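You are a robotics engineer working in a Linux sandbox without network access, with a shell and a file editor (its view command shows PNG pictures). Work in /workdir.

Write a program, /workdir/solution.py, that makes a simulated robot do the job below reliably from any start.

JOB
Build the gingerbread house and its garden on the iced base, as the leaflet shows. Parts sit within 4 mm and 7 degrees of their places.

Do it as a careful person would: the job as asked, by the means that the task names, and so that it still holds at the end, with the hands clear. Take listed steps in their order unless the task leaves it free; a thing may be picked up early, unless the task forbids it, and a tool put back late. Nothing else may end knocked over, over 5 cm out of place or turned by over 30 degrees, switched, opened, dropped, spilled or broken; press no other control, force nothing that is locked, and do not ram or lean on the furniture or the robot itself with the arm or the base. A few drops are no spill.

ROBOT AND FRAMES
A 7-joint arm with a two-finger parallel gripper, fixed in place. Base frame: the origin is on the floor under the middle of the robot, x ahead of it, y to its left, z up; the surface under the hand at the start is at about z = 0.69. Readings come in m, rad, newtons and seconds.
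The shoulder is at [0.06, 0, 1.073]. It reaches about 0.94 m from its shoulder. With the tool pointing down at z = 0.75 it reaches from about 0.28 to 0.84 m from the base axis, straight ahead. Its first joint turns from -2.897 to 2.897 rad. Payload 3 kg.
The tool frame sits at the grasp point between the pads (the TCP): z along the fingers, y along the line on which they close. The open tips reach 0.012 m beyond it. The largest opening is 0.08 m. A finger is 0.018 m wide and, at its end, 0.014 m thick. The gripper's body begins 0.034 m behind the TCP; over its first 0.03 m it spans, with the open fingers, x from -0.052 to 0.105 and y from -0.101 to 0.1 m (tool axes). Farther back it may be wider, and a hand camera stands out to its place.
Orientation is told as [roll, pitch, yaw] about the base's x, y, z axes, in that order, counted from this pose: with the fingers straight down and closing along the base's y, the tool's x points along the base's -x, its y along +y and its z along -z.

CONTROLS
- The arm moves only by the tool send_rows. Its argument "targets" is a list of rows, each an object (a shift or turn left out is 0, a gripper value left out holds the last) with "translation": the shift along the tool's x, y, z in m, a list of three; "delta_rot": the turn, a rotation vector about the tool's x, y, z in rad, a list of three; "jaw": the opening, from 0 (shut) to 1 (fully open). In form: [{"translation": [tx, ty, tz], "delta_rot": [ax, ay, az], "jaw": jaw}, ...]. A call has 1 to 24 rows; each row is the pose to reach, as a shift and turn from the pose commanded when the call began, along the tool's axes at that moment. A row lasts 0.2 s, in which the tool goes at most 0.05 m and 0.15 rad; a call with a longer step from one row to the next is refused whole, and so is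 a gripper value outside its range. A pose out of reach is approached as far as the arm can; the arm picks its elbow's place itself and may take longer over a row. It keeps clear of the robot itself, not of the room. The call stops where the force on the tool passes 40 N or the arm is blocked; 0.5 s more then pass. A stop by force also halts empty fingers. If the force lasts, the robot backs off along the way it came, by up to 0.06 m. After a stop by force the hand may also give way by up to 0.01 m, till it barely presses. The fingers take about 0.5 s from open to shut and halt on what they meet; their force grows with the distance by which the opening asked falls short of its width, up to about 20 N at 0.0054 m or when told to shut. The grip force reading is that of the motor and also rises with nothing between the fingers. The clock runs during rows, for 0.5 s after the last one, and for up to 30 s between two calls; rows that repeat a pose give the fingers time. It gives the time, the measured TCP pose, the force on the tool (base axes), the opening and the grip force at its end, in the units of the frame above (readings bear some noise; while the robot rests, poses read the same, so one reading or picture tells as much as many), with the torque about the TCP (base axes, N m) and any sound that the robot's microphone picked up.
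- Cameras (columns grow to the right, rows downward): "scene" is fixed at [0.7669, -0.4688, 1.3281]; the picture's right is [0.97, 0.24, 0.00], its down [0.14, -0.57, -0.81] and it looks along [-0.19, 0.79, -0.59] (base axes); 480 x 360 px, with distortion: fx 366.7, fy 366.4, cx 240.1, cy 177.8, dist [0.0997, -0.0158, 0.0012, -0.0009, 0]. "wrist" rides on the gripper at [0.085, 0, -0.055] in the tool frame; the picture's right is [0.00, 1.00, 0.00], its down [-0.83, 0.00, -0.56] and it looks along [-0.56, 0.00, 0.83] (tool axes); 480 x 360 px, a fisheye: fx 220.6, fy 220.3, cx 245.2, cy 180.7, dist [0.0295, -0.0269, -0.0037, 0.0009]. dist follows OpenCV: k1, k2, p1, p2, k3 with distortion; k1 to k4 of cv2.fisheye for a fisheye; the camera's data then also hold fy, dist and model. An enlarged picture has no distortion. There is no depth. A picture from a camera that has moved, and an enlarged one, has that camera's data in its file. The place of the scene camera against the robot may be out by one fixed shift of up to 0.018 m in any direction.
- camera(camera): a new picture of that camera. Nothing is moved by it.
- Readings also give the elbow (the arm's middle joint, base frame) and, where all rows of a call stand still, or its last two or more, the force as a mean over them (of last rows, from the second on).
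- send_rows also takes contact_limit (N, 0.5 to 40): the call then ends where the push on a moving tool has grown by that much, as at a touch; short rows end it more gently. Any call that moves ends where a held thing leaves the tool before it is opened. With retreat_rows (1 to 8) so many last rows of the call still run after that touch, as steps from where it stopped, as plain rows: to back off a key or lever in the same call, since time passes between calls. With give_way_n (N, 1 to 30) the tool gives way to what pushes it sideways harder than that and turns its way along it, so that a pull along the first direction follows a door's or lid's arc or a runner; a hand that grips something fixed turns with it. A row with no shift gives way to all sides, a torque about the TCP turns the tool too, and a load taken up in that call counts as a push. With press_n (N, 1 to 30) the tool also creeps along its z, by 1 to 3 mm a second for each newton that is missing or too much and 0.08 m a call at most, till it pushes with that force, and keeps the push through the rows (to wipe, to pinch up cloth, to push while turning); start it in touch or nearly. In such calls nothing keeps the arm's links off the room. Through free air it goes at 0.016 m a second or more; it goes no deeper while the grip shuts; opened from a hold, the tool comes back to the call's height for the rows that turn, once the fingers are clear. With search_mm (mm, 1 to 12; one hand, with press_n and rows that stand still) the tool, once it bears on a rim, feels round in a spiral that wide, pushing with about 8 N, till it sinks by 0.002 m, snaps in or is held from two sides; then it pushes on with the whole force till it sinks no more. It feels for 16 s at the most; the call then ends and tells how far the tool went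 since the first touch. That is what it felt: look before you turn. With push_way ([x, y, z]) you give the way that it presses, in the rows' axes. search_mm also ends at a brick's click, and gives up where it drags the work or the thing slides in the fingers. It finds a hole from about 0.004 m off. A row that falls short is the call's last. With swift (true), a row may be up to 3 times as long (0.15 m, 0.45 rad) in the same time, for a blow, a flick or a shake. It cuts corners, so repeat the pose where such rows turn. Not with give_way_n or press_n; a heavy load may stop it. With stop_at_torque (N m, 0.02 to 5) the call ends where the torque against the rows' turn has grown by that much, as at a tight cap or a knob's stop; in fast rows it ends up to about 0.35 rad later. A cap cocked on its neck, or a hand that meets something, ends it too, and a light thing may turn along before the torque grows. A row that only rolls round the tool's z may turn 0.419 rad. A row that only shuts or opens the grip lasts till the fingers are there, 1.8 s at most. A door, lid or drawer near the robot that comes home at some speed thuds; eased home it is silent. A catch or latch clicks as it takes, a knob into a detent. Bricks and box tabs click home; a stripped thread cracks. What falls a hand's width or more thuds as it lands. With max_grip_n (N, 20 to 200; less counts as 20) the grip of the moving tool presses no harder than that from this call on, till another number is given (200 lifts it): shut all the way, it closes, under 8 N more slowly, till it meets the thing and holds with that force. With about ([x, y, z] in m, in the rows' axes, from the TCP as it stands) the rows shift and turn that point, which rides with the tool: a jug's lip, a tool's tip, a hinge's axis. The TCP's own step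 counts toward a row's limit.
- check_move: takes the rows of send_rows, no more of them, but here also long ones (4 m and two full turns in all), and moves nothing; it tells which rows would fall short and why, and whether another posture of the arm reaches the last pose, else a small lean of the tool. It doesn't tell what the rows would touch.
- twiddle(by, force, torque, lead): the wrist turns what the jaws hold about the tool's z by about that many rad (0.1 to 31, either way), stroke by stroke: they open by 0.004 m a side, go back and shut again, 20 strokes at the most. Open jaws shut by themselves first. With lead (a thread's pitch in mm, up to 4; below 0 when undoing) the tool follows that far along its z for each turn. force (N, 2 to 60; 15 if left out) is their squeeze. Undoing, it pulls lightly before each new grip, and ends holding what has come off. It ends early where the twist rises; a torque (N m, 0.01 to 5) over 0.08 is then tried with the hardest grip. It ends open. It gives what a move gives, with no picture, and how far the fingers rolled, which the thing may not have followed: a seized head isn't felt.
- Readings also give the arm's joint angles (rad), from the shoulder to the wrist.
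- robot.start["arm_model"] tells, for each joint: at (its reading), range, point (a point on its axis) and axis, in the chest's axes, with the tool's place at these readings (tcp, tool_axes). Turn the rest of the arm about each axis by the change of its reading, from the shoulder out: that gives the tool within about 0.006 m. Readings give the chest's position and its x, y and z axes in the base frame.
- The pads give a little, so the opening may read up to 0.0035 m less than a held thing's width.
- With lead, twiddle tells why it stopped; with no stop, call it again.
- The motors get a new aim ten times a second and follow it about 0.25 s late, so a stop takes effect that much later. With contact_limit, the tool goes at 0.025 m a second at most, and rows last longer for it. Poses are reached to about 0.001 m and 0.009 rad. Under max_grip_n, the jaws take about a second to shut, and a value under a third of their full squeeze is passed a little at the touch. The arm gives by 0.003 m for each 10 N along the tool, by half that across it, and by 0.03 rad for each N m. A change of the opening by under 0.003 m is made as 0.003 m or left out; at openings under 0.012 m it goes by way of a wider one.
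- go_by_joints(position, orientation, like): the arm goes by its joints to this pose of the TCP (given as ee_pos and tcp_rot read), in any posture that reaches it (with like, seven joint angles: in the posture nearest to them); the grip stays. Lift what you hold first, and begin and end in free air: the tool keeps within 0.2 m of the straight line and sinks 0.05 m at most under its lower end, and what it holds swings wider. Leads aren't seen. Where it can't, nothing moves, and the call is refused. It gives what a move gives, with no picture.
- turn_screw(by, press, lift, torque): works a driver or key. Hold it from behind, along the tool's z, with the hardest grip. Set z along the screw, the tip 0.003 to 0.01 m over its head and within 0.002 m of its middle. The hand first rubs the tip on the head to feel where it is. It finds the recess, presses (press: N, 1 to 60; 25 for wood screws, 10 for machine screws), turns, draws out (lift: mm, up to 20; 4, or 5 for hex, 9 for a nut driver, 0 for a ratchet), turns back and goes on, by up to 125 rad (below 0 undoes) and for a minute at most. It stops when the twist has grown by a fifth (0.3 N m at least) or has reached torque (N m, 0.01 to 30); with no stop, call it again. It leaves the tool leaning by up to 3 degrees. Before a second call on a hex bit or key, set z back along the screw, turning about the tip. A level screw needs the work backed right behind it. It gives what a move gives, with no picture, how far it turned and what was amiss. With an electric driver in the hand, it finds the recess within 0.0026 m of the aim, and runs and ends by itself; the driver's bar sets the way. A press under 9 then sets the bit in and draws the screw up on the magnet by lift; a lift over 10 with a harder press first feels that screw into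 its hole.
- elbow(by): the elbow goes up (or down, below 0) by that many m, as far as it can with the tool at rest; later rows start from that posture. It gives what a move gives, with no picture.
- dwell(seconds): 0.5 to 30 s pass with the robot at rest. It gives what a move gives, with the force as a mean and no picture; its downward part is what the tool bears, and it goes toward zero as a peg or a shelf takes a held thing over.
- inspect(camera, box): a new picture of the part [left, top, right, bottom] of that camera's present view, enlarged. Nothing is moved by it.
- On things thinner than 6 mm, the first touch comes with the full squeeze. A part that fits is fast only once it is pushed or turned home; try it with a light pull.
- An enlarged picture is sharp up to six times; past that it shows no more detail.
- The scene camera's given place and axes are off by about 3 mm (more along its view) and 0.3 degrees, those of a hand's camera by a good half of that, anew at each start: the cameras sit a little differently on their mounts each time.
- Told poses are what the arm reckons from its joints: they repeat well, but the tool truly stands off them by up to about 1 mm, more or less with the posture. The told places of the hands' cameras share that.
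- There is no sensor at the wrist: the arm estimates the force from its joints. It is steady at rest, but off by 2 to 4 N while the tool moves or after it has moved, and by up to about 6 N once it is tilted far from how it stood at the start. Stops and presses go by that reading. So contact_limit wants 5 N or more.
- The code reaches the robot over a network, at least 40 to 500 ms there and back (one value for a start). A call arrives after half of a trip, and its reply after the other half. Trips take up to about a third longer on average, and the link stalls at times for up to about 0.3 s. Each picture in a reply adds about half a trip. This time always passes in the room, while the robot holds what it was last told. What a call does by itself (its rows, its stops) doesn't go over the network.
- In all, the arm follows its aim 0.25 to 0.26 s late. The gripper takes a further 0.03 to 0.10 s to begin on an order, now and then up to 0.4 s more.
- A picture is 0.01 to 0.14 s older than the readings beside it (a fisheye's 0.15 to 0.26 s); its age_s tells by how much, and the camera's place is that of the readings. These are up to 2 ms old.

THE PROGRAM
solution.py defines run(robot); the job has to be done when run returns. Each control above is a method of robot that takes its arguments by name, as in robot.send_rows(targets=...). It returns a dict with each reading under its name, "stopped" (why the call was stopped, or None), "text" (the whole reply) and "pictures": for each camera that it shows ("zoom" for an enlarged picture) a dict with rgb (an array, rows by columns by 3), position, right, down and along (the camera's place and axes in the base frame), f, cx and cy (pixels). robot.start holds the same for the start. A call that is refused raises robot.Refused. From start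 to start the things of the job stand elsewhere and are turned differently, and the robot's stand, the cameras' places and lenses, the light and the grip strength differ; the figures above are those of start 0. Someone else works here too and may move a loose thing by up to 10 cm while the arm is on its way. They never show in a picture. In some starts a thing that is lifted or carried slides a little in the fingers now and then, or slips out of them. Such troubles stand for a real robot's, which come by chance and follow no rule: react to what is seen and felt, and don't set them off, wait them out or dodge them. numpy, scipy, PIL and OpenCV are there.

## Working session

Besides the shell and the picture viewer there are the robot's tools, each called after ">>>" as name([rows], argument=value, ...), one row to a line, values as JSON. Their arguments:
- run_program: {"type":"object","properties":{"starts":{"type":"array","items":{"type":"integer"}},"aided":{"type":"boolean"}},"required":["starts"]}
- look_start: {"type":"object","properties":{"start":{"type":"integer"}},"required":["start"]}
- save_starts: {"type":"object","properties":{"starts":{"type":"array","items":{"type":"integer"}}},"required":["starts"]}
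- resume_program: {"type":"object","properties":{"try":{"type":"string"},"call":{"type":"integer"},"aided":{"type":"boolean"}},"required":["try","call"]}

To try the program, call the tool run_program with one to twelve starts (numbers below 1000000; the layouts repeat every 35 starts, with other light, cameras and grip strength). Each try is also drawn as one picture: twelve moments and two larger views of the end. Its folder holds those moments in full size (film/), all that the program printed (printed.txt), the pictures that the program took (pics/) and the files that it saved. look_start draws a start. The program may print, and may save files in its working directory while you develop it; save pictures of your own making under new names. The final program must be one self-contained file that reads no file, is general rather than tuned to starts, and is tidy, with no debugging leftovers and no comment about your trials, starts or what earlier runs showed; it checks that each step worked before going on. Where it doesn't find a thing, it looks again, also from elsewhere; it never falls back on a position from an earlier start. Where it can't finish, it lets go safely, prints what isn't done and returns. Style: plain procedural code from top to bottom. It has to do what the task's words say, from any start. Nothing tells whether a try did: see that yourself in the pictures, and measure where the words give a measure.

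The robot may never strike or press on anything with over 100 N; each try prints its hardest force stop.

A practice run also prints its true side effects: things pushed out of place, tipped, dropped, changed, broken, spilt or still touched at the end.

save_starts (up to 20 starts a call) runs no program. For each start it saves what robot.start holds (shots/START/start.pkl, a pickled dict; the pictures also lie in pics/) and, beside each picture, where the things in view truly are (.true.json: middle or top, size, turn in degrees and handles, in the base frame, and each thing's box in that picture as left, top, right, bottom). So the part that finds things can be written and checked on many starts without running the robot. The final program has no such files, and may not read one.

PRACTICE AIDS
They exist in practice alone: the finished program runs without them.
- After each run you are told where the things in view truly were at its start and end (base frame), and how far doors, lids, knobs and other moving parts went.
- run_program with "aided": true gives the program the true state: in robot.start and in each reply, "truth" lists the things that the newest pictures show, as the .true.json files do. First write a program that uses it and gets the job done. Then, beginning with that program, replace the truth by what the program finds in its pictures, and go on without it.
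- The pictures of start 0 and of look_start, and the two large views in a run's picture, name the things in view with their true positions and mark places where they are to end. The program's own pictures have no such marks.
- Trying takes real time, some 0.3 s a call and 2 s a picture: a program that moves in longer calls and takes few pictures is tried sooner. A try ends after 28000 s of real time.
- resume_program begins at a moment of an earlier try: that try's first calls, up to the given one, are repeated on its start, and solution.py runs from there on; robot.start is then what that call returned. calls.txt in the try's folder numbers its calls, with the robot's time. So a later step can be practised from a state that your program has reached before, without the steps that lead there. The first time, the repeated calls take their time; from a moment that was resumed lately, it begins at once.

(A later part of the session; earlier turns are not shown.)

```bash
cd /workdir && cat src/a_core.py src/b_model.py src/c_arm.py
```

```text
"""Builds the gingerbread house and its garden on the iced base, in the leaflet's order.

Lengths are in mm, angles in degrees. A pose is a 4 x 4 matrix in the robot's base frame. A spot is a pose of the
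tool with its closing line level, written as (x, y, z, yaw, tilt). The house frame lies on the icing in the middle
of the house, with x to the right and y to the back.
"""
import cv2
import numpy as np
from numpy.linalg import inv, norm
from scipy.ndimage import map_coordinates
from scipy.optimize import least_squares
from scipy.spatial.transform import Rotation

STATE = {}


# ---------------------------------------------------------------- poses

def shift(x, y, z):
    pose = np.eye(4)
    pose[:3, 3] = x, y, z
    return pose


def turn(axes, degrees):
    pose = np.eye(4)
    pose[:3, :3] = Rotation.from_euler(axes, degrees, degrees=True).as_matrix()
    return pose


def nudge(motion):
    """The pose of a small motion, given as a shift in mm and a turn in mrad."""
    pose = shift(*motion[:3])
    pose[:3, :3] = Rotation.from_rotvec(np.asarray(motion[3:6]) / 1000).as_matrix()
    return pose


def apply(pose, points):
    return np.asarray(points) @ pose[:3, :3].T + pose[:3, 3]


def angle_between(one, other):
    return np.degrees(Rotation.from_matrix(one[:3, :3].T @ other[:3, :3]).magnitude())


def heading(pose):
    return np.degrees(np.arctan2(pose[1, 0], pose[0, 0]))


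FINGERS_DOWN = turn('y', 180)
SHOULDER = np.array([60., 0., 1073.])


def bearing(position):
    return np.degrees(np.arctan2(position[1] - SHOULDER[1], position[0] - SHOULDER[0]))


def pose_of(spot):
    return shift(*spot[:3]) @ turn('ZY', spot[3:]) @ FINGERS_DOWN


def spot_of(pose):
    """The nearest spot, with its yaw counted so that the last joint gets there without passing its stop."""
    yaw = np.degrees(np.arctan2(-pose[0, 1], pose[1, 1]))
    level = turn('z', -yaw) @ pose @ FINGERS_DOWN
    lowest = bearing(pose[:3, 3]) - 135
    return np.r_[pose[:3, 3], lowest + (yaw - lowest) % 360, np.degrees(np.arctan2(level[0, 2], level[2, 2]))]


def moved(spot, offset):
    return spot + np.r_[offset, 0, 0]


def at_height(spot, z):
    return np.r_[spot[:2], z, spot[3:]]


# ---------------------------------------------------------------- the kit and the hand

ICING_HEIGHT = 720.
MAT = -18.
PLATE_X, PLATE_Y = (-130, 130), (-135, 65)
SLOTS = [(0, 45, 68.1, 8.2), (0, -45, 68.1, 8.2), (-44, 0, 8.2, 54.1), (44, 0, 8.2, 54.1), (0, -55.5, 22.2, 6.2),
         (-100, 15, 28.2, 6.2), (100, 15, 28.2, 6.2), (-90, -118, 40.2, 6.2), (90, -118, 40.2, 6.2)]
HOLES = [(-36, -118, 10.4), (36, -118, 10.4), (-95, -65, 18.7), (0, -90, 18.7), (95, -65, 18.7)]


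def grid(xs, ys, z):
    return np.stack(np.broadcast_arrays(np.asarray(xs)[None, :], np.asarray(ys)[:, None], z), -1).astype(float)


def shape(half, thickness=None, plane=np.eye(4)):
    """A flat piece of some thickness, or else a round one, from the right half of its outline in the x-z plane.

    It has faces, points along its edges, points all over it, and points within and just around its outline.
    """
    outline = np.array(half + [(-x, z) for x, z in half[::-1] if x], np.float32)
    reach = np.abs(outline).max() + 9
    flat = grid(np.arange(-reach, reach, 3), np.arange(-reach, reach, 3), 0).reshape(-1, 3)[:, [0, 2, 1]]
    depth = np.array([cv2.pointPolygonTest(outline, (x, z), True) for x, _, z in flat])
    if thickness:
        loops = [np.insert(outline, 1, y, axis=1) for y in (-thickness / 2, thickness / 2)]
        sides = [flat[depth > 0] + [0, y, 0] for y in (-thickness / 2, thickness / 2)]
    else:
        around = np.arange(24) * np.pi / 12
        loops, sides = [np.c_[r * np.cos(around), r * np.sin(around), z + 0 * around] for r, z in half], []
    faces = [loops[0], loops[-1]] + [np.array([one[i - 1], one[i], other[i], other[i - 1]])
                                     for one, other in zip(loops, loops[1:]) for i in range(len(one))]
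    edges = np.vstack([np.linspace(face[i - 1], face[i], int(norm(face[i] - face[i - 1]) / 1.5) + 2)
                       for face in faces for i in range(len(face))])
    edges, skin = [points[np.unique((points / cell).round(), axis=0, return_index=True)[1]]
                   for points, cell in ((edges, .7), (np.vstack([edges, *sides]), 2))]
    return {'faces': [apply(plane, face) for face in faces], 'edges': apply(plane, edges), 'skin': apply(plane, skin),
            'within': apply(plane, flat[depth > 1]), 'around': apply(plane, flat[(-8 < depth) & (depth < -2.5)]),
            'round': not thickness}


def joined(main, extra):
    """A shape of two pieces, which is recognised by the main one."""
    return dict(main, faces=main['faces'] + extra['faces'], skin=np.vstack([main['skin'], extra['skin']]))


GUMDROP = [(8, 0), (8, 25), (5.5, 29)]
SHAPES = {
    'gable': shape([(33.5, 0), (33.5, 13), (47.5, 13), (47.5, 50), (62, 57), (66.7, 61.5), (63.7, 64.7), (58, 60.5),
                    (0, 118.5)], 7),
    'wall': shape([(26.5, 0), (26.5, 13), (39.4, 13), (39.4, 67.6)], 7.2),
    'door': shape([(10.9, 0), (10.9, 13), (14, 13), (14, 44), (12.1, 51), (7, 56.1), (0, 58)], 6),
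    'fence': shape([(19.8, 0), (19.8, 13), (30, 13), (30, 35.5), (22.5, 43), (15, 35.5), (7.5, 43), (0, 35.5)], 6),
    'tree foot': shape([(13.9, 0), (13.9, 13), (26, 13), (26, 17), (18.3, 34.5), (21.5, 35.3), (13.3, 53), (15.4, 54),
                        (9, 67), (3.6, 67), (3.6, 39)], 6),
    'tree top': shape([(3.6, 26), (3.6, 2), (5.4, 0), (25.8, 0), (25.8, 4), (18.3, 21.5), (21.4, 22.3), (13.2, 39.5),
                       (15.4, 41), (0, 74)], 6),
    'roof panel': joined(shape([(39.5, -58.5), (39.5, 58.5)], 7.2, shift(0, 0, 4) @ turn('x', 90)),
                         shape([(8, 8), (8, 24)], 22)),
    'ridge stick': shape([(5.8, -54), (5.8, 54)], None, shift(0, 0, 8) @ turn('zy', [90, 90])),
    'post': joined(shape([(5, 54), (7.5, 57), (7.5, 67), (5, 70)]), shape([(4.75, 0), (4.75, 54)])),
    'red gumdrop': shape(GUMDROP),
    'yellow gumdrop': shape(GUMDROP),
    'purple gumdrop': shape(GUMDROP),
}

# Ranges of log(red / green), log(blue / green) and log(brightness), all against the icing.
COLOURS = {
    'gingerbread': ((.31, .85), (-1.3, -.19), (-2, .4)),
    'chocolate': ((.02, .36), (-.26, .1), (-2.6, -.85)),
    'green': ((-2, -.39), (-1.2, -.22), (-2, .4)),
    'red': ((.6, 3), (-.22, .25), (-2, .5)),
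    'yellow': ((-.05, .4), (-3, -.8), (-1.2, .6)),
    'purple': ((.08, 1), (.3, 2), (-2, .4)),
    'pink': ((.45, 3), (-.3, .6), (-2, .6)),
    'white': ((-.13, .7), (-.16, .16), (-.7, .6)),
    'pale red': ((.02, 3), (-.15, .25), (-.7, .6)),
    'mat': ((-.36, -.12), (-.2, .06), (-1, .3)),
}
COLOUR_OF = {'gable': 'gingerbread', 'wall': 'gingerbread', 'fence': 'gingerbread', 'roof panel': 'gingerbread',
             'door': 'chocolate', 'tree foot': 'green', 'tree top': 'green', 'post': 'green', 'ridge stick': 'pale red',
             'red gumdrop': 'red', 'yellow gumdrop': 'yellow', 'purple gumdrop': 'purple'}

# The leaflet's steps: each part, its kind and its place in the house frame.
STEPS = [
    ('heart gable', 'gable', shift(0, 45, -13)),
    ('window gable', 'gable', shift(0, -45, -13)),
    ('left wall', 'wall', shift(-44, 0, -13) @ turn('z', 90)),
    ('right wall', 'wall', shift(44, 0, -13) @ turn('z', 90)),
    ('door', 'door', shift(0, -55.5, -13)),
    ('left tree foot', 'tree foot', shift(-100, 15, -13)),
    ('right tree foot', 'tree foot', shift(100, 15, -13)),
    ('left tree top', 'tree top', shift(-100, 15, 0) @ turn('z', 90)),
    ('right tree top', 'tree top', shift(100, 15, 0) @ turn('z', 90)),
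    ('left roof panel', 'roof panel', shift(0, 0, 106) @ turn('y', -45) @ shift(-42, 0, 0)),
    ('right roof panel', 'roof panel', shift(0, 0, 106) @ turn('y', 45) @ shift(42, 0, 0)),
    ('ridge stick', 'ridge stick', shift(0, 0, 103.7) @ turn('z', 90)),
    ('red gumdrop', 'red gumdrop', shift(-95, -65, -13)),
    ('yellow gumdrop', 'yellow gumdrop', shift(0, -90, -13)),
    ('purple gumdrop', 'purple gumdrop', shift(95, -65, -13)),
    ('left post', 'post', shift(-36, -118, -13)),
    ('right post', 'post', shift(36, -118, -13)),
    ('left fence', 'fence', shift(-90, -118, -13)),
    ('right fence', 'fence', shift(90, -118, -13)),
]

# How a kind is held: the width between the pads, the heights of the grasp point above its foot and its offsets
# along the pads, the best ones first, and how far the fingers are turned against its faces.
GRIPS = {
    'gable': (8, (95, 100), (0,), 0),
    'wall': (8, (52, 56, 60), (0, 8, -8), 0),
    'door': (28, (38,), (9, -9, 11, -11), 90),
    'fence': (6, (31, 34), (0, 8, -8, 15, -15), 0),
    'tree foot': (6, (44, 48), (0, 5, -5), 0),
    'tree top': (6, (60, 63), (0,), 0),
    'roof panel': (22, (24, 26), (0,), 0),
    'ridge stick': (12, (16,), (0, 12, -12), 0),
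    'post': (15, (64, 67), (0, 3, -3, 6, -6), 0),
    'gumdrop': (16, (27, 29), (0,), 0),
}
# How a kind is put in: how far above its seat it first meets something, and how far above it it is let go.
SEATING = {'gable': (13, 0), 'wall': (13, 0), 'door': (13, 0), 'fence': (13, 0), 'tree foot': (13, 0),
           'tree top': (54, 9), 'roof panel': (7, 0), 'ridge stick': (8, 4), 'post': (13, 0), 'gumdrop': (13, 2)}
BACK_OFF = 35
for colour in ('red', 'yellow', 'purple'):
    GRIPS[colour + ' gumdrop'], SEATING[colour + ' gumdrop'] = GRIPS['gumdrop'], SEATING['gumdrop']


def hand_boxes(gap):
    """The hand as boxes (x, y, z from; x, y, z to) in the tool's frame; the first four are the fingers."""
    fingers = [(-9, gap / 2, -20, 9, gap / 2 + 15, 12), (-10.5, gap / 2 + 3, -34, 10.5, gap / 2 + 26, -12)]
    fingers += [(x0, -y1, z0, x1, -y0, z1) for x0, y0, z0, x1, y1, z1 in fingers]
    return np.array(fingers + [(-18.5, -101, -50, 18.5, 101, -34), (-23, -101, -75, 23, 101, -50),
                               (-30, -101, -112, 30, 101, -75), (-52, -17, -83, -20, 17, -46),
                               (76, -14, -84, 111, 14, -50), (20, -10, -98, 90, 10, -70),
                               (-50, -50, -260, 50, 50, -112)], float)


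def box_corners(box):
    return np.array([(x, y, z) for x in box[0::3] for y in box[1::3] for z in box[2::3]])


# ---------------------------------------------------------------- moving the arm

def tool():
    reading = STATE['reading']
    return shift(*1000 * np.array(reading['ee_pos'])) @ turn('xyz', np.degrees(reading['tcp_rot'])) @ FINGERS_DOWN


def opening():
    return 1000 * STATE['reading']['width']


def as_rows(poses):
    rows = []
    for pose in poses:
        step = inv(STATE['aim']) @ pose
        rows.append({'translation': (step[:3, 3] / 1000).tolist(),
                     'delta_rot': Rotation.from_matrix(step[:3, :3]).as_rotvec().tolist()})
    return rows


def cut_up(spots, stride, swing):
    """The way through the spots, in steps of at most stride mm and swing degrees."""
    way = [spots[0]]
    for spot in spots[1:]:
        leg = spot - way[-1]
        count = max(1, int(np.ceil(max(norm(leg[:3]) / stride, norm(leg[3:]) / swing))))
        way += list(np.linspace(way[-1], spot, count + 1)[1:])
    return way[1:]


def go(*spots, stride=44, gap=None, **options):
    """Moves through the spots, with the jaws going to the gap if one is given. False if the tool was stopped."""
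    way = [pose_of(spot) for spot in cut_up([spot_of(STATE['aim']), *spots], stride, 7.5)]
    for first in range(0, len(way), 24):
        poses = way[first:first + 24]
        rows = as_rows(poses)
        if gap is not None:
            rows = [dict(row, jaw=min(gap / 80, 1.)) for row in rows]
        STATE['reading'] = STATE['robot'].send_rows(targets=rows, **options)
        STATE['aim'] = poses[-1]
        astray = norm(tool()[:3, 3] - poses[-1][:3, 3]) > 6 or angle_between(tool(), poses[-1]) > 2
        if STATE['reading']['stopped'] or astray:
            STATE['aim'] = tool()
            return False
    return True


def reachable(*spots):
    """Asks the robot whether it can pass through the spots from where it stands."""
    way = cut_up([spot_of(STATE['aim']), *spots], 600, 80)
    reply = STATE['robot'].check_move(targets=as_rows([pose_of(spot) for spot in way]))
    return not reply.get('would fall short')


def posture(spot):
    """With the elbow up: the wrist's distance from the shoulder, and how far the hand is bent down from the forearm.

    The arm is straight at 720 mm and folded up at about 250 mm; the wrist meets its stop at -33 degrees.
    """
    pose = pose_of(spot)
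    flange, fingers = apply(pose, [0, 0, -207]) - SHOULDER, pose[:3, 2]
    across = flange - flange @ fingers * fingers
    wrist = flange - 88 * across / norm(across)
    reach, out = norm(wrist), wrist[:2] / norm(wrist[:2])
    forearm = np.arccos(min(1, (reach ** 2 + 393 ** 2 - 327 ** 2) / (786 * reach))) - np.arcsin(wrist[2] / reach)
    return reach, np.degrees(np.arctan2(-fingers[2], fingers[:2] @ out) - forearm) - 12


def raise_elbow():
    STATE['reading'] = STATE['robot'].elbow(by=0.3)


# ---------------------------------------------------------------- cameras

def as_view(picture, camera):
    pose = shift(*1000 * np.array(picture['position']))
    pose[:3, :3] = Rotation.from_matrix(np.array([picture['right'], picture['down'], picture['along']]).T).as_matrix()
    return dict(picture, pose=pose, camera=camera, tool=tool(), gap=opening())


def project(view, points):
    """The pixels of points; those behind the camera land far outside the picture."""
    seen = apply(inv(view['pose'] @ STATE['mount'][view['camera']]), points)
    flat = seen[..., :2] / np.maximum(seen[..., 2:], 1e-3)
    radius = norm(flat, axis=-1, keepdims=True) + 1e-9
    if view.get('model') == 'fisheye':
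        angle = np.arctan(radius)
        flat = flat / radius * angle * np.polyval([*view['dist'][::-1], 1], angle ** 2)
    elif view.get('dist') is not None:
        flat = flat * np.polyval([view['dist'][1], view['dist'][0], 1], np.minimum(radius, 1) ** 2)
    return flat * [view['f'], view.get('fy', view['f'])] + [view['cx'], view['cy']]


def sample(image, pixels, outside=0.):
    pixels = pixels.clip(-9, 999).astype(np.float32)
    return cv2.remap(image, pixels[..., 0], pixels[..., 1], cv2.INTER_LINEAR, borderValue=outside)


def present_view(camera, spot=None):
    """A camera's data with the tool where it is, or at a spot."""
    view = as_view(STATE['robot'].start['pictures'][camera], camera)
    if camera == 'wrist':
        view['pose'] = (tool() if spot is None else pose_of(spot)) @ STATE['wrist camera']
    return view


def photo(camera):
    return as_view(STATE['robot'].camera(camera=camera)['pictures'][camera], camera)


def close_up(camera, points):
    """An enlarged picture that shows the points, or None if they are out of view."""
    pixels = project(present_view(camera), points)
    middle, half = (pixels.min(0) + pixels.max(0)) / 2, np.ptp(pixels, axis=0) / 2
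    shape = np.array([1., 1.] if camera == 'wrist' else [1., .75])
    half = shape * max(40, (1.1 * half / shape).max() + 5)
    box = np.r_[middle - half, middle + half].clip(0, [480, 360, 480, 360]).round().astype(int)
    if min(box[2:] - box[:2]) < 30:
        return None
    return as_view(STATE['robot'].inspect(camera=camera, box=box.tolist())['pictures']['zoom'], camera)


def viewpoint(point, yaw, tilt, distance, above=0):
    """The spot from which the wrist camera sees a point at a distance, some degrees above the picture's middle."""
    pose = pose_of([0, 0, 0, yaw, tilt])
    ahead = apply(pose @ STATE['wrist camera'] @ turn('x', above), [0, 0, distance])
    return spot_of(shift(*(point - ahead)) @ pose)


def find_edges(image, pixels, outward, reach):
    """Where the image falls off along the outward lines through the pixels, and by how much."""
    steps = np.arange(-reach - 2.5, reach + 2.51, .5)
    lines = pixels[:, None] + steps[:, None] * outward[:, None]
    profile = map_coordinates(image, [lines[..., 1], lines[..., 0]], order=1, cval=np.nan)
    fall, steps = np.nan_to_num(profile[:, :-10] - profile[:, 10:]), steps[5:-5]
    peak = (fall * (1 - .3 * np.abs(steps) / reach)).argmax(1)
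    height = fall[np.arange(len(fall)), peak]
    weight = np.maximum(fall - height[:, None] / 2, 0) * (np.abs(steps - steps[peak, None]) < 4) + 1e-9
    offset = (weight * steps).sum(1) / weight.sum(1)
    return pixels + offset[:, None] * outward, height
```

```bash
cd /workdir && cat src/d_base.py src/e_find.py
```

```text
# ---------------------------------------------------------------- the iced base

def base_rims():
    """Points on the rims of the icing, around its slots, its holes and itself, and the ways onto the icing there."""
    rims = []
    for x, y, length, width, step in [(*slot, 2) for slot in SLOTS] + [(0, -35, 260, 200, 8)]:
        for side in (-1, 1):
            way = side if step == 2 else -side
            rims += [(x + t - length / 2, y + side * width / 2, 0, 0, way, 0) for t in np.arange(2, length - 1.9, step)]
            rims += [(x + side * length / 2, y + t - width / 2, 0, way, 0, 0) for t in np.arange(2, width - 1.9, step)]
    for x, y, diameter in HOLES:
        for a in np.arange(20) * np.pi / 10:
            rims.append((x + diameter / 2 * np.cos(a), y + diameter / 2 * np.sin(a), 0, np.cos(a), np.sin(a), 0))
    return np.array(rims)[:, :3], np.array(rims)[:, 3:]


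def base_corners(house):
    return apply(house, [(x, y, 0) for x in PLATE_X for y in PLATE_Y])


def detail(image):
    return cv2.GaussianBlur(image, (0, 0), .7) - cv2.GaussianBlur(image, (0, 0), 3)


def match_base(view):
    """The best match of the base's pattern in a picture laid flat on the table: its score and house frame."""
    xs, ys, near = np.arange(-400, 1000, 4.), np.arange(-1000, 1000, 4.), np.arange(-160, 161, 4.)
    flat = detail(sample(view['rgb'].min(2).astype(np.float32), project(view, grid(xs, ys, ICING_HEIGHT)), 100.))
    flat /= np.sqrt(cv2.GaussianBlur(flat ** 2, (0, 0), 15) + 9)
    x, y, _ = np.moveaxis(grid(np.arange(-200., 201), np.arange(-200., 201), 0), -1, 0)
    icing = np.where((PLATE_X[0] < x) & (x < PLATE_X[1]) & (PLATE_Y[0] < y) & (y < PLATE_Y[1]), 1, .6)
    for a, b, length, width in SLOTS:
        icing[(abs(x - a) < length / 2) & (abs(y - b) < width / 2)] = 0
    for a, b, diameter in HOLES:
        icing[np.hypot(x - a, y - b) < diameter / 2] = 0
    icing = cv2.GaussianBlur(icing.astype(np.float32), (0, 0), 1.5)
    best = (0, None)
    for yaw in range(0, 360, 3):
        pattern = detail(sample(icing, apply(turn('z', -yaw), grid(near, near, 0))[..., :2] + [200, 165], .6))
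        _, score, _, (column, row) = cv2.minMaxLoc(cv2.filter2D(flat, -1, pattern / norm(pattern) / 65))
        if score > best[0]:
            best = score, shift(xs[column], ys[row], ICING_HEIGHT) @ turn('z', yaw) @ shift(0, 35, 0)
    return best


def fit_base(view, house, reaches, slack):
    """Fits the house frame to the rims in one picture; also gives how many rim points agree, and how many show."""
    points, outward = base_rims()
    mask = open_view(view).copy()
    for part in STATE['parts']:
        mask &= 1 - cv2.dilate(covered_by(view, part), np.ones((7, 7)))
    shown = sample(mask, project(view, apply(house, points))[None])[0] > 0
    if shown.sum() < 20:
        return house, 0, shown.sum()
    points, outward, values = points[shown], outward[shown], np.zeros(6)
    darkness = -np.log(view['rgb'].min(2) + 60.)

    def pixels(values, step=0):
        return project(view, apply(house @ nudge(values * slack), points + step))

    def misses(values):
        return np.r_[((pixels(values) - edges) * across).sum(1)[height > .18], values]

    for reach in reaches:
        across = (pixels(values, np.cross(outward, [0, 0, .1])) - pixels(values))[:, ::-1] * [1, -1]
        across *= (np.sign((across * (pixels(values, .1 * outward) - pixels(values))).sum(1))
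                   / (norm(across, axis=1) + 1e-9))[:, None]
        edges, height = find_edges(darkness, pixels(values), across, reach)
        values = least_squares(misses, values, loss='soft_l1', f_scale=max(.4, reach / 8)).x
    return house @ nudge(values * slack), (np.abs(misses(values)[:-6]) < 1).sum(), len(points)


def find_base():
    """Finds the base roughly, sweeping the hand over the table if the first pictures do not show it."""
    views = [as_view(picture, camera) for camera, picture in STATE['robot'].start['pictures'].items()]
    start = bearing(tool()[:3, 3])
    for direction in sorted(range(-105, 106, 35), key=lambda direction: abs(direction - start)):
        score, house = max((match_base(view) for view in views), key=lambda match: match[0])
        if score > .6:
            return house
        go(at_height(spot_of(STATE['aim']), 1080))
        for step in np.linspace(bearing(tool()[:3, 3]), direction, 6)[1:]:
            go(np.r_[apply(turn('z', step), [400, 0, 0]) + SHOULDER, step, 0])
        views = [photo('wrist'), photo('scene')]
    return None


def calibrate(house):
    """Looks at the base from several sides, to measure it and the wrist camera's mount. False if that fails."""
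    sightings = []
    for swing, tilt, distance in ((0, 10, 300), (-80, 0, 280), (-80, 10, 160), (-30, 35, 230), (40, -10, 300),
                                  (110, 10, 280), (100, 10, 160)):
        middle = apply(house, [0, -35, 0])
        spot = viewpoint(middle, bearing(middle) + swing, tilt, distance, 20)
        if not (reachable(spot) and go(spot, spot, spot, gap=80)):
            continue
        if not sightings:
            house = match_base(photo('wrist'))[1]
        view = close_up('wrist', base_corners(house))
        seen, agreeing, _ = fit_base(view, house, (12, 8, 5, 3, 2), np.array([20, 20, 20, 20, 20, 50]))
        if agreeing > len(base_rims()[0]) / 2:
            house = shift(*seen[:3, 3]) @ turn('z', heading(seen))
            STATE['white']['wrist'] = icing_colour(view, seen)
            sightings.append((view['pose'], inv(view['pose']) @ seen))
    if len(sightings) < 3:
        return False

    def misses(values):
        errors = [inv(camera @ nudge(values[6:])) @ house @ nudge(values[:6]) @ inv(seen) for camera, seen in sightings]
        return np.concatenate([np.r_[error[:3, 3] / .3, Rotation.from_matrix(error[:3, :3]).as_rotvec() / .0015]
                               for error in errors] + [values / [20, 20, 20, .5, .5, 50, 1.5, 1.5, 1.5, 3, 3, 3]])

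    values = least_squares(misses, np.zeros(12)).x
    STATE['house'], STATE['mount']['wrist'] = house @ nudge(values[:6]), nudge(values[6:])
    return True


def calibrate_scene():
    """Measures the scene camera's mount on the base, if the arm does not hide it."""
    score, house = match_base(photo('scene'))
    view = close_up('scene', base_corners(house)) if score > .7 else None
    if view is not None:
        seen, agreeing, _ = fit_base(view, house, (12, 8, 5, 3, 2), np.array([20, 20, 20, 10, 10, 50]))
        if agreeing > len(base_rims()[0]) / 2:
            STATE['white']['scene'] = icing_colour(view, seen)
            STATE['mount']['scene'] = inv(view['pose']) @ STATE['house'] @ inv(seen) @ view['pose']


def icing_colour(view, house):
    icing = grid(np.linspace(*PLATE_X, 20)[1:-1], np.linspace(*PLATE_Y, 20)[1:-1], 0)
    return np.median(sample(view['rgb'], project(view, apply(house, icing))), axis=(0, 1))


# ---------------------------------------------------------------- finding the parts

def has_colour(view, colour):
    """How much each pixel has a colour, from 0 to 1."""
    if colour not in view:
        logs = np.log((cv2.GaussianBlur(view['rgb'], (0, 0), .6) + 8.) / (STATE['white'][view['camera']] + 8.))
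        features = logs[..., 0] - logs[..., 1], logs[..., 2] - logs[..., 1], logs.max(2)
        depth = np.min([np.minimum(f - low, high - f) for f, (low, high) in zip(features, COLOURS[colour])], 0)
        view[colour] = (depth / .14 + .5).clip(0, 1).astype(np.float32)
    return view[colour]


def likeness(view, colour, distance):
    """The same, with stripes and thin lines of icing filled in."""
    size = 2 * int((4 if colour == 'pale red' else 1.6) * view['f'] / distance) + 3
    return cv2.morphologyEx(has_colour(view, colour), cv2.MORPH_CLOSE,
                            cv2.getStructuringElement(cv2.MORPH_ELLIPSE, (size, size)))


def silhouette(view, faces):
    mask = np.zeros(view['rgb'].shape[:2], np.uint8)
    ends = np.cumsum([len(face) for face in faces])[:-1]
    for pixels in np.split(project(view, np.vstack(faces)).clip(-3000, 3000), ends):
        cv2.fillPoly(mask, [(pixels * 16).astype(np.int32)], 1, shift=4)
    return mask


def open_view(view):
    """The pixels of a picture that neither the hand nor the rim of the lens covers."""
    if 'open' not in view:
        mask = (cv2.blur(view['rgb'].max(2), (7, 7)) > 15).astype(np.uint8)
        for box in hand_boxes(view['gap'])[:5 if view['camera'] == 'wrist' else None]:
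            corners = box_corners(box)
            lines = np.linspace(corners[:, None], corners[None], 7).reshape(-1, 3)
            pixels = project(view, apply(view['tool'], lines)).clip(-3000, 3000)
            cv2.fillConvexPoly(mask, cv2.convexHull(pixels.astype(np.int32)), 0)
        view['open'] = cv2.erode(mask, np.ones((7, 7)))
    return view['open']


def covered_by(view, part):
    return cv2.dilate(silhouette(view, [apply(part['pose'], face) for face in SHAPES[part['kind']]['faces']]),
                      np.ones((3, 3)))


def colour_volume(views, colour, cells):
    """For cells in the house frame, how much the pictures agree on a colour that no known part explains."""
    total, weights = 0, 0
    for view in views:
        if 'pixels' not in view:
            points = apply(STATE['house'], cells).reshape(-1, cells.shape[2], 3)
            view['pixels'] = project(view, points).astype(np.float32)
            view['nearness'] = (250 / norm(points - view['pose'][:3, 3], axis=-1)).astype(np.float32) ** 3
        free = view['unexplained'].astype(np.float32)
        total = total + view['nearness'] * sample(free * likeness(view, colour, 250), view['pixels'])
        weights = weights + view['nearness'] * sample(free, view['pixels'])
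    return (total / np.maximum(weights, .4)).reshape(cells.shape[:3]) ** 2


def candidates(volume, cells, kind, rest):
    """The places where a part that rests in some way fits the colour volume best, as (score, pose)."""
    templates, floor = [], cells[0, 0, 0]
    for name in ('within', 'around'):
        points = apply(rest, SHAPES[kind][name]) - [0, 0, floor[2]]
        if np.ptp(points[:, 2]) > 20:
            points = points[(abs((points[:, 2] + 3) % 6 - 3) <= 1.5) & (points[:, 2] > 8)]
        templates.append(points[::len(points) // 150 + 1])
    core = templates[0][norm(templates[0][:, :2], axis=1) < 9]
    column = volume[np.unique((core[:, 2] / 6).round().astype(int))].mean(0)
    seeds = np.argwhere(cv2.dilate(column, np.ones((5, 5))) > .3)
    scores = []
    for yaw in range(0, 180, 5):
        means = []
        for points in templates:
            x, y, z = (apply(turn('z', yaw), points) / [3, 3, 6]).round().astype(int).T
            means.append(volume.take(np.ravel_multi_index((z.clip(0), seeds[:, :1] + y, seeds[:, 1:] + x), volume.shape,
                                                          mode='clip')).mean(1))
        scores.append(means[0] - means[1])
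    best, yaws, found = np.max(scores, 0), 5 * np.argmax(scores, 0), []
    while len(found) < 4 and best.max(initial=0) > .2:
        i = best.argmax()
        found.append((best[i], STATE['house'] @ shift(*cells[0][tuple(seeds[i])][:2], 0) @ turn('z', yaws[i]) @ rest))
        best[norm(seeds - seeds[i], axis=1) < 9] = 0
    return found


def fit_part(views, kind, pose, slack, reaches=(6, 4, 2.5, 1.5)):
    """Fits a part's pose to its outline in the pictures, searching as far as the reaches, in mm.

    The slack tells how far it may shift (mm) and turn (mrad) in its own frame. Also gives the share of the visible
    outline that agrees.
    """
    model, slack, values = SHAPES[kind], np.array(slack, float), np.zeros(7)
    distances = [norm(apply(pose, model['within'].mean(0)) - view['pose'][:3, 3]) for view in views]
    images = [likeness(view, COLOUR_OF[kind], distance) for view, distance in zip(views, distances)]
    masks = [open_view(view) for view in views]

    def misses(values):
        trial, bloat = pose @ nudge(values[:6] * slack), values[6] / 2
        return np.concatenate([((project(view, apply(trial, points)) - edges) * outward).sum(1) + bloat
                               for view, (points, edges, outward) in zip(views, found)] + [2 * values])

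    for reach in reaches:
        found, visible, trial = [], 1, pose @ nudge(values[:6] * slack)
        for view, distance, image, mask in zip(views, distances, images, masks):
            body = cv2.GaussianBlur(silhouette(view, [apply(trial, f) for f in model['faces']]).astype(np.float32),
                                    (0, 0), 1.5)
            pixels = project(view, apply(trial, model['edges']))
            slope = np.stack([sample(cv2.Sobel(body, -1, 1 - i, i), pixels[None])[0] for i in (0, 1)], 1)
            on_rim = (sample(body, pixels[None])[0] < .75) & (norm(slope, axis=1) > 1)
            on_rim &= sample(mask, pixels[None])[0] > 0
            outward = -slope[on_rim] / norm(slope[on_rim], axis=1, keepdims=True)
            edges, height = find_edges(image, pixels[on_rim], outward, max(2, reach * view['f'] / distance))
            good = height > .55
            found.append((model['edges'][on_rim][good], edges[good], outward[good]))
            visible += on_rim.sum()
        scale = np.mean([view['f'] / distance for view, distance in zip(views, distances)])
        values = least_squares(misses, values, loss='soft_l1', f_scale=max(.7, .5 * scale)).x
    return pose @ nudge(values[:6] * slack), (np.abs(misses(values)[:-7]) < max(1.5, .8 * scale)).sum() / visible


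def search(views, wanted):
    """Looks for parts of the wanted kinds, the large ones first, and adds them to the known parts."""
    cells = np.stack([grid(np.arange(-480, 480, 3.), np.arange(-270, 190, 3.), MAT + z) for z in range(3, 125, 6)])
    for view in views:
        view.pop('pixels', None)
        view['unexplained'] = open_view(view).copy()
        for part in STATE['parts']:
            view['unexplained'] &= 1 - covered_by(view, part)
    if 'mat' not in STATE:
        mat = cv2.erode((colour_volume(views, 'mat', cells)[0] > .5).astype(np.uint8), np.ones((5, 5)))
        STATE['mat'] = cv2.convexHull(cells[0][mat > 0][:, :2].astype(np.float32))
    for kind in [kind for kind in SHAPES if kind in wanted]:
        rated = []
        for score, pose in candidates(colour_volume(views, COLOUR_OF[kind], cells), cells, kind, shift(0, 0, MAT)):
            if cv2.pointPolygonTest(STATE['mat'], tuple((inv(STATE['house']) @ pose)[:2, 3]), True) < -15:
                score /= 3
            nearest = sorted(views, key=lambda view: norm(view['pose'][:3, 3] - pose[:3, 3]))[:4]
            pose, share = fit_part(nearest, kind, pose, (3, 3, 0, 0, 0, 15), (4, 2))
            rated.append((score * share, pose, nearest))
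        note(kind, [round(r[0], 2) for r in rated])
        missing = wanted.count(kind)
        for rating, pose, nearest in sorted(rated, key=lambda entry: -entry[0]):
            if missing and rating > .15 and all(norm(pose[:3, 3] - p['pose'][:3, 3]) > 16 for p in STATE['parts']):
                missing -= 1
                middle = apply(pose, grid(np.arange(-20, 21.), np.arange(40, 90.), 0)[..., [0, 2, 1]])
                pink = max(sample(has_colour(view, 'pink'), project(view, middle)).mean() for view in nearest)
                STATE['parts'].append({'kind': kind, 'pose': pose, 'placed': False, 'pink': pink})
                for view in views:
                    view['unexplained'] &= 1 - covered_by(view, STATE['parts'][-1])
```

```bash
cd /workdir && cat src/f_plan.py src/g_job.py dev/tail_log.py
```

```text
# ---------------------------------------------------------------- planning

def obstacles(without=None):
    """Points on the icing, on the parts, and in the room behind the base that is left to the leaflet."""
    icing = grid(np.arange(PLATE_X[0], PLATE_X[1] + 1, 5), np.arange(PLATE_Y[0], PLATE_Y[1] + 1, 5), 0)
    leaflet = apply(shift(0, 135, MAT) @ turn('x', 72), grid(np.arange(-160, 161, 10), np.arange(0, 290, 10), 0))
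    fixed = apply(STATE['house'], np.vstack([icing.reshape(-1, 3), leaflet.reshape(-1, 3)]))
    return np.vstack([fixed] + [skin(part) for part in STATE['parts'] if part is not without])


def skin(part):
    return apply(part['pose'], SHAPES[part['kind']]['skin'])


def box_distances(boxes, pose, points):
    """How far each box, given in the frame of a pose, stays from the points and the mat; 20 mm at the most."""
    local = apply(inv(pose), points)
    local = local[((local > boxes[:, :3].min(0) - 20) & (local < boxes[:, 3:].max(0) + 20)).all(1)]
    apart = np.maximum(boxes[:, None, :3] - local, local - boxes[:, None, 3:]).clip(0)
    lowest = pose[2, 3] + np.minimum(boxes[:, :3] * pose[2, :3], boxes[:, 3:] * pose[2, :3]).sum(1)
    return np.minimum(norm(apart, axis=-1).min(1, initial=20), lowest - STATE['house'][2, 3] - MAT)


def clearance(pose, gap, points):
    """The room around the hand; the fingers are allowed 4 mm less than the rest."""
    distances = box_distances(hand_boxes(gap), pose, points)
    return min(distances[:4].min() + 4, distances[4:].min())


def effort(spot):
    """Grows as the arm gets stretched or folded, or as its last joint nears a stop."""
    twist, (reach, bend) = abs(spot[3] - bearing(spot) - 45), posture(spot)
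    return (max(0, reach - 650) / 15 + max(0, 280 - reach) / 15 + max(0, twist - 125) / 12 + max(0, -bend) / 12
            + max(0, reach - 700) / 3 + 99 * (reach > 716))


def travel(goal, gap=None, load=None):
    """Takes the hand up, across and down to a spot, no higher than it and its load (part, pose in the hand) need."""
    here, points = spot_of(STATE['aim']), obstacles(load and load[0])
    width = max(gap or 0, opening())

    def free(spot):
        if load:
            body = SHAPES[load[0]['kind']]['skin']
            if box_distances(np.r_[body.min(0), body.max(0)][None], pose_of(spot) @ load[1], points)[0] < 12:
                return False
        return clearance(pose_of(spot), width, points) >= 14

    for height in np.arange(min(here[2], goal[2]), 1100, 15):
        start, end = at_height(here, max(here[2], height)), at_height(goal, max(goal[2], height))
        if all(free(spot) for spot in cut_up([start, start, end], 15, 8)[::-1]):
            break
    return go(start, start, end, end, goal, goal, gap=gap)


def grasps(kind):
    """The ways to hold a kind of part, as (cost, pose of the tool in the part's frame)."""
    _, heights, offsets, twist = GRIPS[kind]
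    tilts = {'ridge stick': (0,), 'roof panel': (0, 15, -15)}.get(kind, (0, 12, -12, 22, -22, 30, -30, 38, -38, 46, -46))
    return [(abs(tilt) / 12 + rank / 2 + abs(x) / 8, turn('z', twist) @ pose_of([x, 0, z, 0, tilt]))
            for tilt in tilts for rank, z in enumerate(heights) for x in offsets]


def plans(part, goal):
    """Yields ways to move a part, the best first: the grasp, and the part's pose there and at its goal."""
    kind, others = part['kind'], obstacles(part)
    gap, rooms, options = GRIPS[kind][0] + 12, {}, []
    spins = range(0, 360, 15 if SHAPES[kind]['round'] and kind != 'ridge stick' else 180)
    ends = [[pose @ turn('z', spin) for spin in spins] for pose in (part['pose'], goal)]
    lifts, yaw = (0, SEATING[kind][1]), spot_of(STATE['aim'])[3]

    def room(end, spin, index):
        if (end, spin, index) not in rooms:
            pose = ends[end][spin] @ shift(0, 0, lifts[end])
            hand = pose @ choices[index][1]
            points = np.vstack([others, apply(pose, SHAPES[kind]['skin'])])
            least = clearance(hand, gap, points)
            for away in (shift(0, 0, -15), shift(0, 0, -BACK_OFF)):
                least = min(least, clearance(hand @ away, gap, points)) if least > 3 else least
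            for rise in (15, 40):
                least = min(least, clearance(shift(0, 0, rise) @ hand, gap, others)) if least > 3 else least
            rooms[end, spin, index] = least
        return rooms[end, spin, index]

    choices = grasps(kind)
    for index, (cost, grasp) in enumerate(choices):
        picks, puts = [[(effort(spot), spin, spot[3]) for spin, spot in enumerate(spot_of(p @ grasp) for p in poses)]
                       for poses in ends]
        options += [(cost + e0 + e1 + (abs(y0 - y1) + abs(y0 - yaw)) / 150, index, s0, s1)
                    for e0, s0, y0 in picks for e1, s1, y1 in puts if e0 + e1 < 99]
    options.sort()
    for low, high in ((7.5, 99), (5.5, 7.5), (4.5, 5.5)):
        for _, index, s0, s1 in options:
            if room(1, s1, index) >= low and low <= min(room(0, s0, index), room(1, s1, index)) < high:
                note('plan', round(_, 1), index, s0, s1, 'room', round(room(0, s0, index), 1), round(room(1, s1, index), 1))
                yield choices[index][1], ends[0][s0], ends[1][s1]


def workable_plan(part, goal):
    """The best plan whose whole way the arm can follow, or None."""
    for count, (grasp, source, target) in enumerate(plans(part, goal)):
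        pick, put = spot_of(source @ grasp), spot_of(target @ grasp)
        above_pick, above_put = moved(pick, (0, 0, 100)), moved(put, (0, 0, 100))
        if reachable(above_pick, pick, above_pick, above_put, put):
            return grasp, source, target
        if count > 40:
            break
    return None


def spot_above(pose, kind, yaw, distances=(130, 160, 200, 250)):
    """A spot with this yaw from which the wrist camera looks down on a part as steeply as it can, or None."""
    body, points = apply(pose, SHAPES[kind]['skin']), obstacles()
    top = np.r_[body[:, :2].mean(0), body[:, 2].max()]
    spots = [(abs(34 - tilt - above) / 8 + distance / 50, viewpoint(top, yaw, tilt, distance, above))
             for tilt in (-15, 0, 15, 30, 45) for above in (19, 0) for distance in distances]
    for _, spot in sorted(spots, key=lambda entry: entry[0] + effort(entry[1])):
        if clearance(pose_of(spot), 40, points) >= 15 and reachable(spot):
            return spot
    return None


# ---------------------------------------------------------------- the job

def survey_spots():
    """Spots for pictures of the whole mat: along its front, and back over its middle with the hand turned."""
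    house = STATE['house']
    front = [spot_of(house @ pose_of([x, -110, 250, 90, -5])) for x in (-330, -210, -90, 90, 210, 330)]
    middle = []
    for x in (330, 210, 90, -90, -210, -330):
        point = apply(house, [x, -30, 0])
        middle.append(min((viewpoint(point, heading(house) + yaw, 15, 290, 19) for yaw in (0, 180)),
                          key=lambda spot: effort(spot) + abs(spot[3] - (middle or front)[-1][3]) / 60))
    return front + middle


def survey(spots):
    """Takes pictures from the spots and looks in them for the parts that are not known."""
    views = []
    for spot in spots:
        if reachable(spot) and travel(spot, gap=80):
            views.append(photo('wrist'))
            keep('survey', views[-1])
            if 'scene' not in STATE['white'] and abs(apply(inv(STATE['house']), spot[:3])[0]) > 300:
                calibrate_scene()
    wanted = [kind for _, kind, _ in STEPS]
    for part in STATE['parts']:
        wanted.remove(part['kind'])
    if views:
        search(views, wanted)


def outline_box(kind, pose):
    body = SHAPES[kind]['skin']
    return apply(pose, box_corners(np.r_[body.min(0) - 5, body.max(0) + 5]))


def measure(part, yaw):
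    """Looks down on a standing part and measures its place. False if it is not there."""
    kind = part['kind']
    spot = spot_above(part['pose'], kind, yaw)
    if spot is None or not travel(spot, gap=GRIPS[kind][0] + 12):
        return False
    view = close_up('wrist', outline_box(kind, part['pose']))
    pose, share = fit_part([view], kind, part['pose'], (5, 5, 0, 0, 0, 200), (6, 4, 2.5, 1.5, 1))
    keep('look', view, kind=kind, before=part['pose'], pose=pose, share=share)
    note('look', round(share, 2), small(inv(part['pose']) @ pose))
    part['pose'] = pose
    return share > .4


def settle(point, target, axis):
    """Shifts the tool until a point that rides with it is at the target, above all across the axis."""
    for _ in range(4):
        error = target - apply(tool(), point)
        if norm(np.cross(error, axis)) < .35 and norm(error) < .9:
            break
        go(moved(spot_of(STATE['aim']), error))


def set_jaws(gap, rows=1, **options):
    STATE['reading'] = STATE['robot'].send_rows(targets=[{'jaw': gap / 80}] * rows, **options)


def holds(kind):
    return abs(opening() + 1 - GRIPS[kind][0]) < 2.5


def pick_up(part, grasp, source):
    """Takes a part and lifts it clear of its holder. Gives its pose in the hand, or None."""
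    kind, hand = part['kind'], source @ grasp
    gap = GRIPS[kind][0] + 12
    if not travel(spot_of(hand @ shift(0, 0, -BACK_OFF)), gap):
        return None
    keep('pregrasp', close_up('wrist', outline_box(kind, source)), kind=kind, pose=source)
    if go(spot_of(hand), stride=4, contact_limit=8):
        settle(np.zeros(3), hand[:3, 3], hand[:3, 2])
        error = inv(hand) @ tool()
        swing = np.degrees(np.arctan2(error[0, 2], error[2, 2]))
        held = inv(grasp @ shift(error[0, 3], 0, error[2, 3]) @ turn('y', swing))
        set_jaws(0, 3, max_grip_n=20)
        note('grip', small(error), opening(), STATE['reading']['grasp_force'], STATE['reading']['force'], STATE['reading']['joint angles'])
        if holds(kind) and go(moved(spot_of(STATE['aim']), (0, 0, 20)), stride=4) and holds(kind):
            keep('lifted', close_up('wrist', outline_box(kind, tool() @ held)), kind=kind, held=held)
            return held
    note('pick failed', STATE['reading']['text'])
    let_go(kind)
    return None


def let_go(kind):
    set_jaws(GRIPS[kind][0] + 12, 2)
    go(spot_of(STATE['aim'] @ shift(0, 0, -BACK_OFF)), stride=8)


def insert(kind, held, target):
    """Lowers the held part into its seat, trying a little to each side where it meets a rim. True once it is in."""
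    entry, early = SEATING[kind]
    up, foot, height = target[:3, 2], held[:3, 3], entry + 2
    for offset in FEELING:
        settle(foot, apply(target, [*offset, height]), up)
        height = apply(inv(target) @ tool(), foot)[2]
        bottom = early or -1
        go(moved(spot_of(STATE['aim']), (bottom - height) * up), stride=1.2, contact_limit=7)
        height = apply(inv(target) @ tool(), foot)[2]
        note('insert', offset, small(inv(target) @ tool() @ held), bool(STATE['reading']['stopped']), STATE['reading']['force'], STATE['reading']['ft_torque'], opening())
        if not holds(kind):
            return False
        if height < max(early + 1.5, entry - 4.5):
            return True
        height += 2.5
        go(moved(spot_of(STATE['aim']), 2.5 * up))
    return False


FEELING = [(0, 0), (0, 1), (0, -1), (1.5, 0), (-1.5, 0), (3, 0), (-3, 0)]


def put_down(part, held, target):
    """Carries the held part to its place, puts it in and lets go. True if it went in."""
    kind = part['kind']

    def over(*offset, twist=0):
        return spot_of(target @ shift(*offset) @ turn('z', twist) @ inv(held))

    if kind == 'roof panel':
        target = target @ shift(3 * np.sign(target[2, 0]), 0, 0)
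    hover = over(0, 0, SEATING[kind][0] + 8)
    way = [over(0, 0, SEATING[kind][0] + 22), hover]
    if kind == 'door':
        way[0] = moved(hover, STATE['house'][:3, :3] @ (0, -22, 6))
    if kind == 'wall':
        twist = min((30, -30), key=lambda twist: effort(over(0, 0, 42, twist=twist)) + abs(over(0, 0, 42, twist=twist)[3] - spot_of(STATE['aim'])[3]) / 300)
        way = [over(0, 0, 102, twist=twist), over(0, 0, 42, twist=twist), over(0, 0, 42), hover]
    ok = travel(way[0], load=(part, held))
    note('carried', ok, opening(), STATE['reading']['joint angles'])
    if not ok or not holds(kind):
        note('LOST', STATE['reading']['time_s'], tool()[:3, 3].round(), STATE['reading']['text'][-200:])
        STATE['parts'] = [other for other in STATE['parts'] if other is not part]
        keep('lost', photo('wrist'), kind=kind, held=held)
        keep('lost', photo('scene'), kind=kind, held=held)
        for spot in survey_spots():
            if reachable(spot) and travel(spot, gap=80):
                keep('lost survey', photo('wrist'), kind=kind)
        keep('lost', photo('scene'), kind=kind, held=held)
        return False
    keep('lead', close_up('wrist', outline_box(kind, tool() @ held)), kind=kind, held=held, target=target)
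    ok = go(*way[1:], hover, stride=3, contact_limit=7)
    note('hover', ok, small(inv(target) @ tool() @ held), STATE['reading']['force'])
    box = outline_box(kind, tool() @ held)
    keep('hover', close_up('wrist', box), kind=kind, held=held, target=target)
    keep('hover scene', close_up('scene', box), kind=kind, held=held, target=target)
    done = ok and insert(kind, held, target)
    part['pose'] = target if done else tool() @ held
    let_go(kind)
    spot = spot_above(target, kind, spot_of(STATE['aim'])[3], (200, 250))
    if spot is not None and travel(spot):
        view = close_up('wrist', np.vstack([base_corners(STATE['house']), outline_box(kind, target)]))
        keep('after', view, kind=kind, target=target)
        house, agreeing, shown = fit_base(view, STATE['house'], (10, 6, 4, 2), np.array([5, 5, 0, 0, 0, 20]))
        motion = house @ inv(STATE['house'])
        note('base', small(inv(STATE['house']) @ house), agreeing, shown)
        if agreeing > 40 and norm(base_corners(house) - base_corners(STATE['house']), axis=1).max() > 1.5:
            STATE['house'] = house
            for other in STATE['parts']:
                if other['placed']:
                    other['pose'] = motion @ other['pose']
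    return done


def choose(name, kind):
    """The loose part to take for a step: the right gable, or else the one that stands nearest to the robot."""
    loose = [part for part in STATE['parts'] if part['kind'] == kind and not part['placed']]
    if kind == 'gable':
        loose = [part for part in loose if (part['pink'] > .15) == (name == 'heart gable')]
    return min(loose, key=lambda part: norm(part['pose'][:2, 3]), default=None)


def do_step(name, kind, place):
    goal = STATE['house'] @ place
    for attempt in range(3):
        note('=====', name, attempt, STATE['reading']['time_s'])
        if choose(name, kind) is None:
            survey(survey_spots())
            continue
        part = choose(name, kind)
        raise_elbow()
        plan = workable_plan(part, goal)
        if plan is None:
            return False
        if not measure(part, spot_of(plan[1] @ plan[0])[3]):
            note('GONE')
            STATE['parts'] = [other for other in STATE['parts'] if other is not part]
            survey(survey_spots())
            continue
        plan = workable_plan(part, goal)
        if plan is None:
            return False
        grasp, source, target = plan
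        note('spots', spot_of(source @ grasp).round(), spot_of(target @ grasp).round())
        held = pick_up(part, grasp, source)
        if held is not None:
            part['placed'] = True
            return put_down(part, held, target)
    return False


def run(robot):
    STATE.update(robot=robot, reading=robot.start, parts=[], white={}, mount={'wrist': np.eye(4), 'scene': np.eye(4)})
    STATE['aim'] = tool()
    STATE['wrist camera'] = inv(tool()) @ as_view(robot.start['pictures']['wrist'], 'wrist')['pose']
    house = find_base()
    go(at_height(spot_of(STATE['aim']), max(tool()[2, 3], 980)))
    if house is None or not calibrate(house):
        print('Not done: the base was not found.')
        return
    survey(survey_spots())
    failed = []
    for name, kind, place in STEPS:
        if name == 'ridge stick' and any('roof' in n or 'gable' in n for n in failed) or 'roof' in name and any('gable' in n for n in failed) or name.replace('top', 'foot') in failed:
            continue
        if not do_step(name, kind, place):
            print('Not done:', name)
            failed.append(name)
    travel(at_height(spot_of(STATE['aim']), 950))


# DEV
import pickle as _pk, time as _time
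np.set_printoptions(suppress=True, linewidth=200, legacy='1.25')
_T0 = _time.time()
_LAST = {}
def note(*a):
    with open('log.txt', 'a') as f: print(*a, file=f)
def small(T):
    return np.r_[T[:3, 3].round(2), (1e3 * Rotation.from_matrix(T[:3, :3]).as_rotvec()).round(0)]
def keep(label, view, **kw):
    if view is None:
        note('no view', label); return
    v = {k: x for k, x in view.items() if k not in COLOURS and k not in ('rgb', 'open', 'pixels', 'nearness', 'unexplained')}
    with open('keep.pkl', 'ab') as f:
        _pk.dump(dict(kw, label=label, view=v, call=_LAST['n'], truth=_LAST.get('truth'), house=STATE['house'], mount=dict(STATE['mount']), white=dict(STATE['white']),
                      cam=STATE['wrist camera'], parts=[dict(p) for p in STATE['parts']], time=STATE['reading']['time_s']), f)
class _Spy:
    def __init__(self, robot): self._r = robot; self.start = robot.start; self.Refused = robot.Refused; _LAST['n'] = 0
    def __getattr__(self, name):
        def call(**kw):
            _LAST['n'] += 1
            r = getattr(self._r, name)(**kw)
            if r.get('pictures'): _LAST['truth'] = r.get('truth')
            if name == 'check_move' and r.get('would fall short'): note('  #%d check:' % _LAST['n'], r['text'][:120].replace('\n', ' '))
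            if name != 'check_move' and (r.get('stopped') or 'sound' in r.get('text', '') or 'short' in r.get('text', '')):
                note('  #%d %s:' % (_LAST['n'], name), str(r.get('stopped'))[:60], {k: v for k, v in r.items() if not k.startswith(('joints allow', 'stopped')) and k not in ('text', 'time_s', 'ee_pos', 'tcp_rot', 'force', 'ft_torque', 'width', 'grasp_force', 'joint angles', 'elbow', 'chest position', 'chest axes', 'pictures', 'truth')})
            return r
        return call
_run = run
def run(robot):
    _run(_Spy(robot))
    for i, (y, t) in enumerate(((90, 10), (0, 10))):
        s = viewpoint(apply(STATE['house'], [0, -35, 40]), heading(STATE['house']) + y, t, 260, 10)
        if reachable(s) and travel(s, gap=80): keep('end', close_up('wrist', np.vstack([base_corners(STATE['house']), apply(STATE['house'], [[0, 50, 120]])])))
    note('real', _time.time() - _T0, 'sim', STATE['reading']['time_s'])
```

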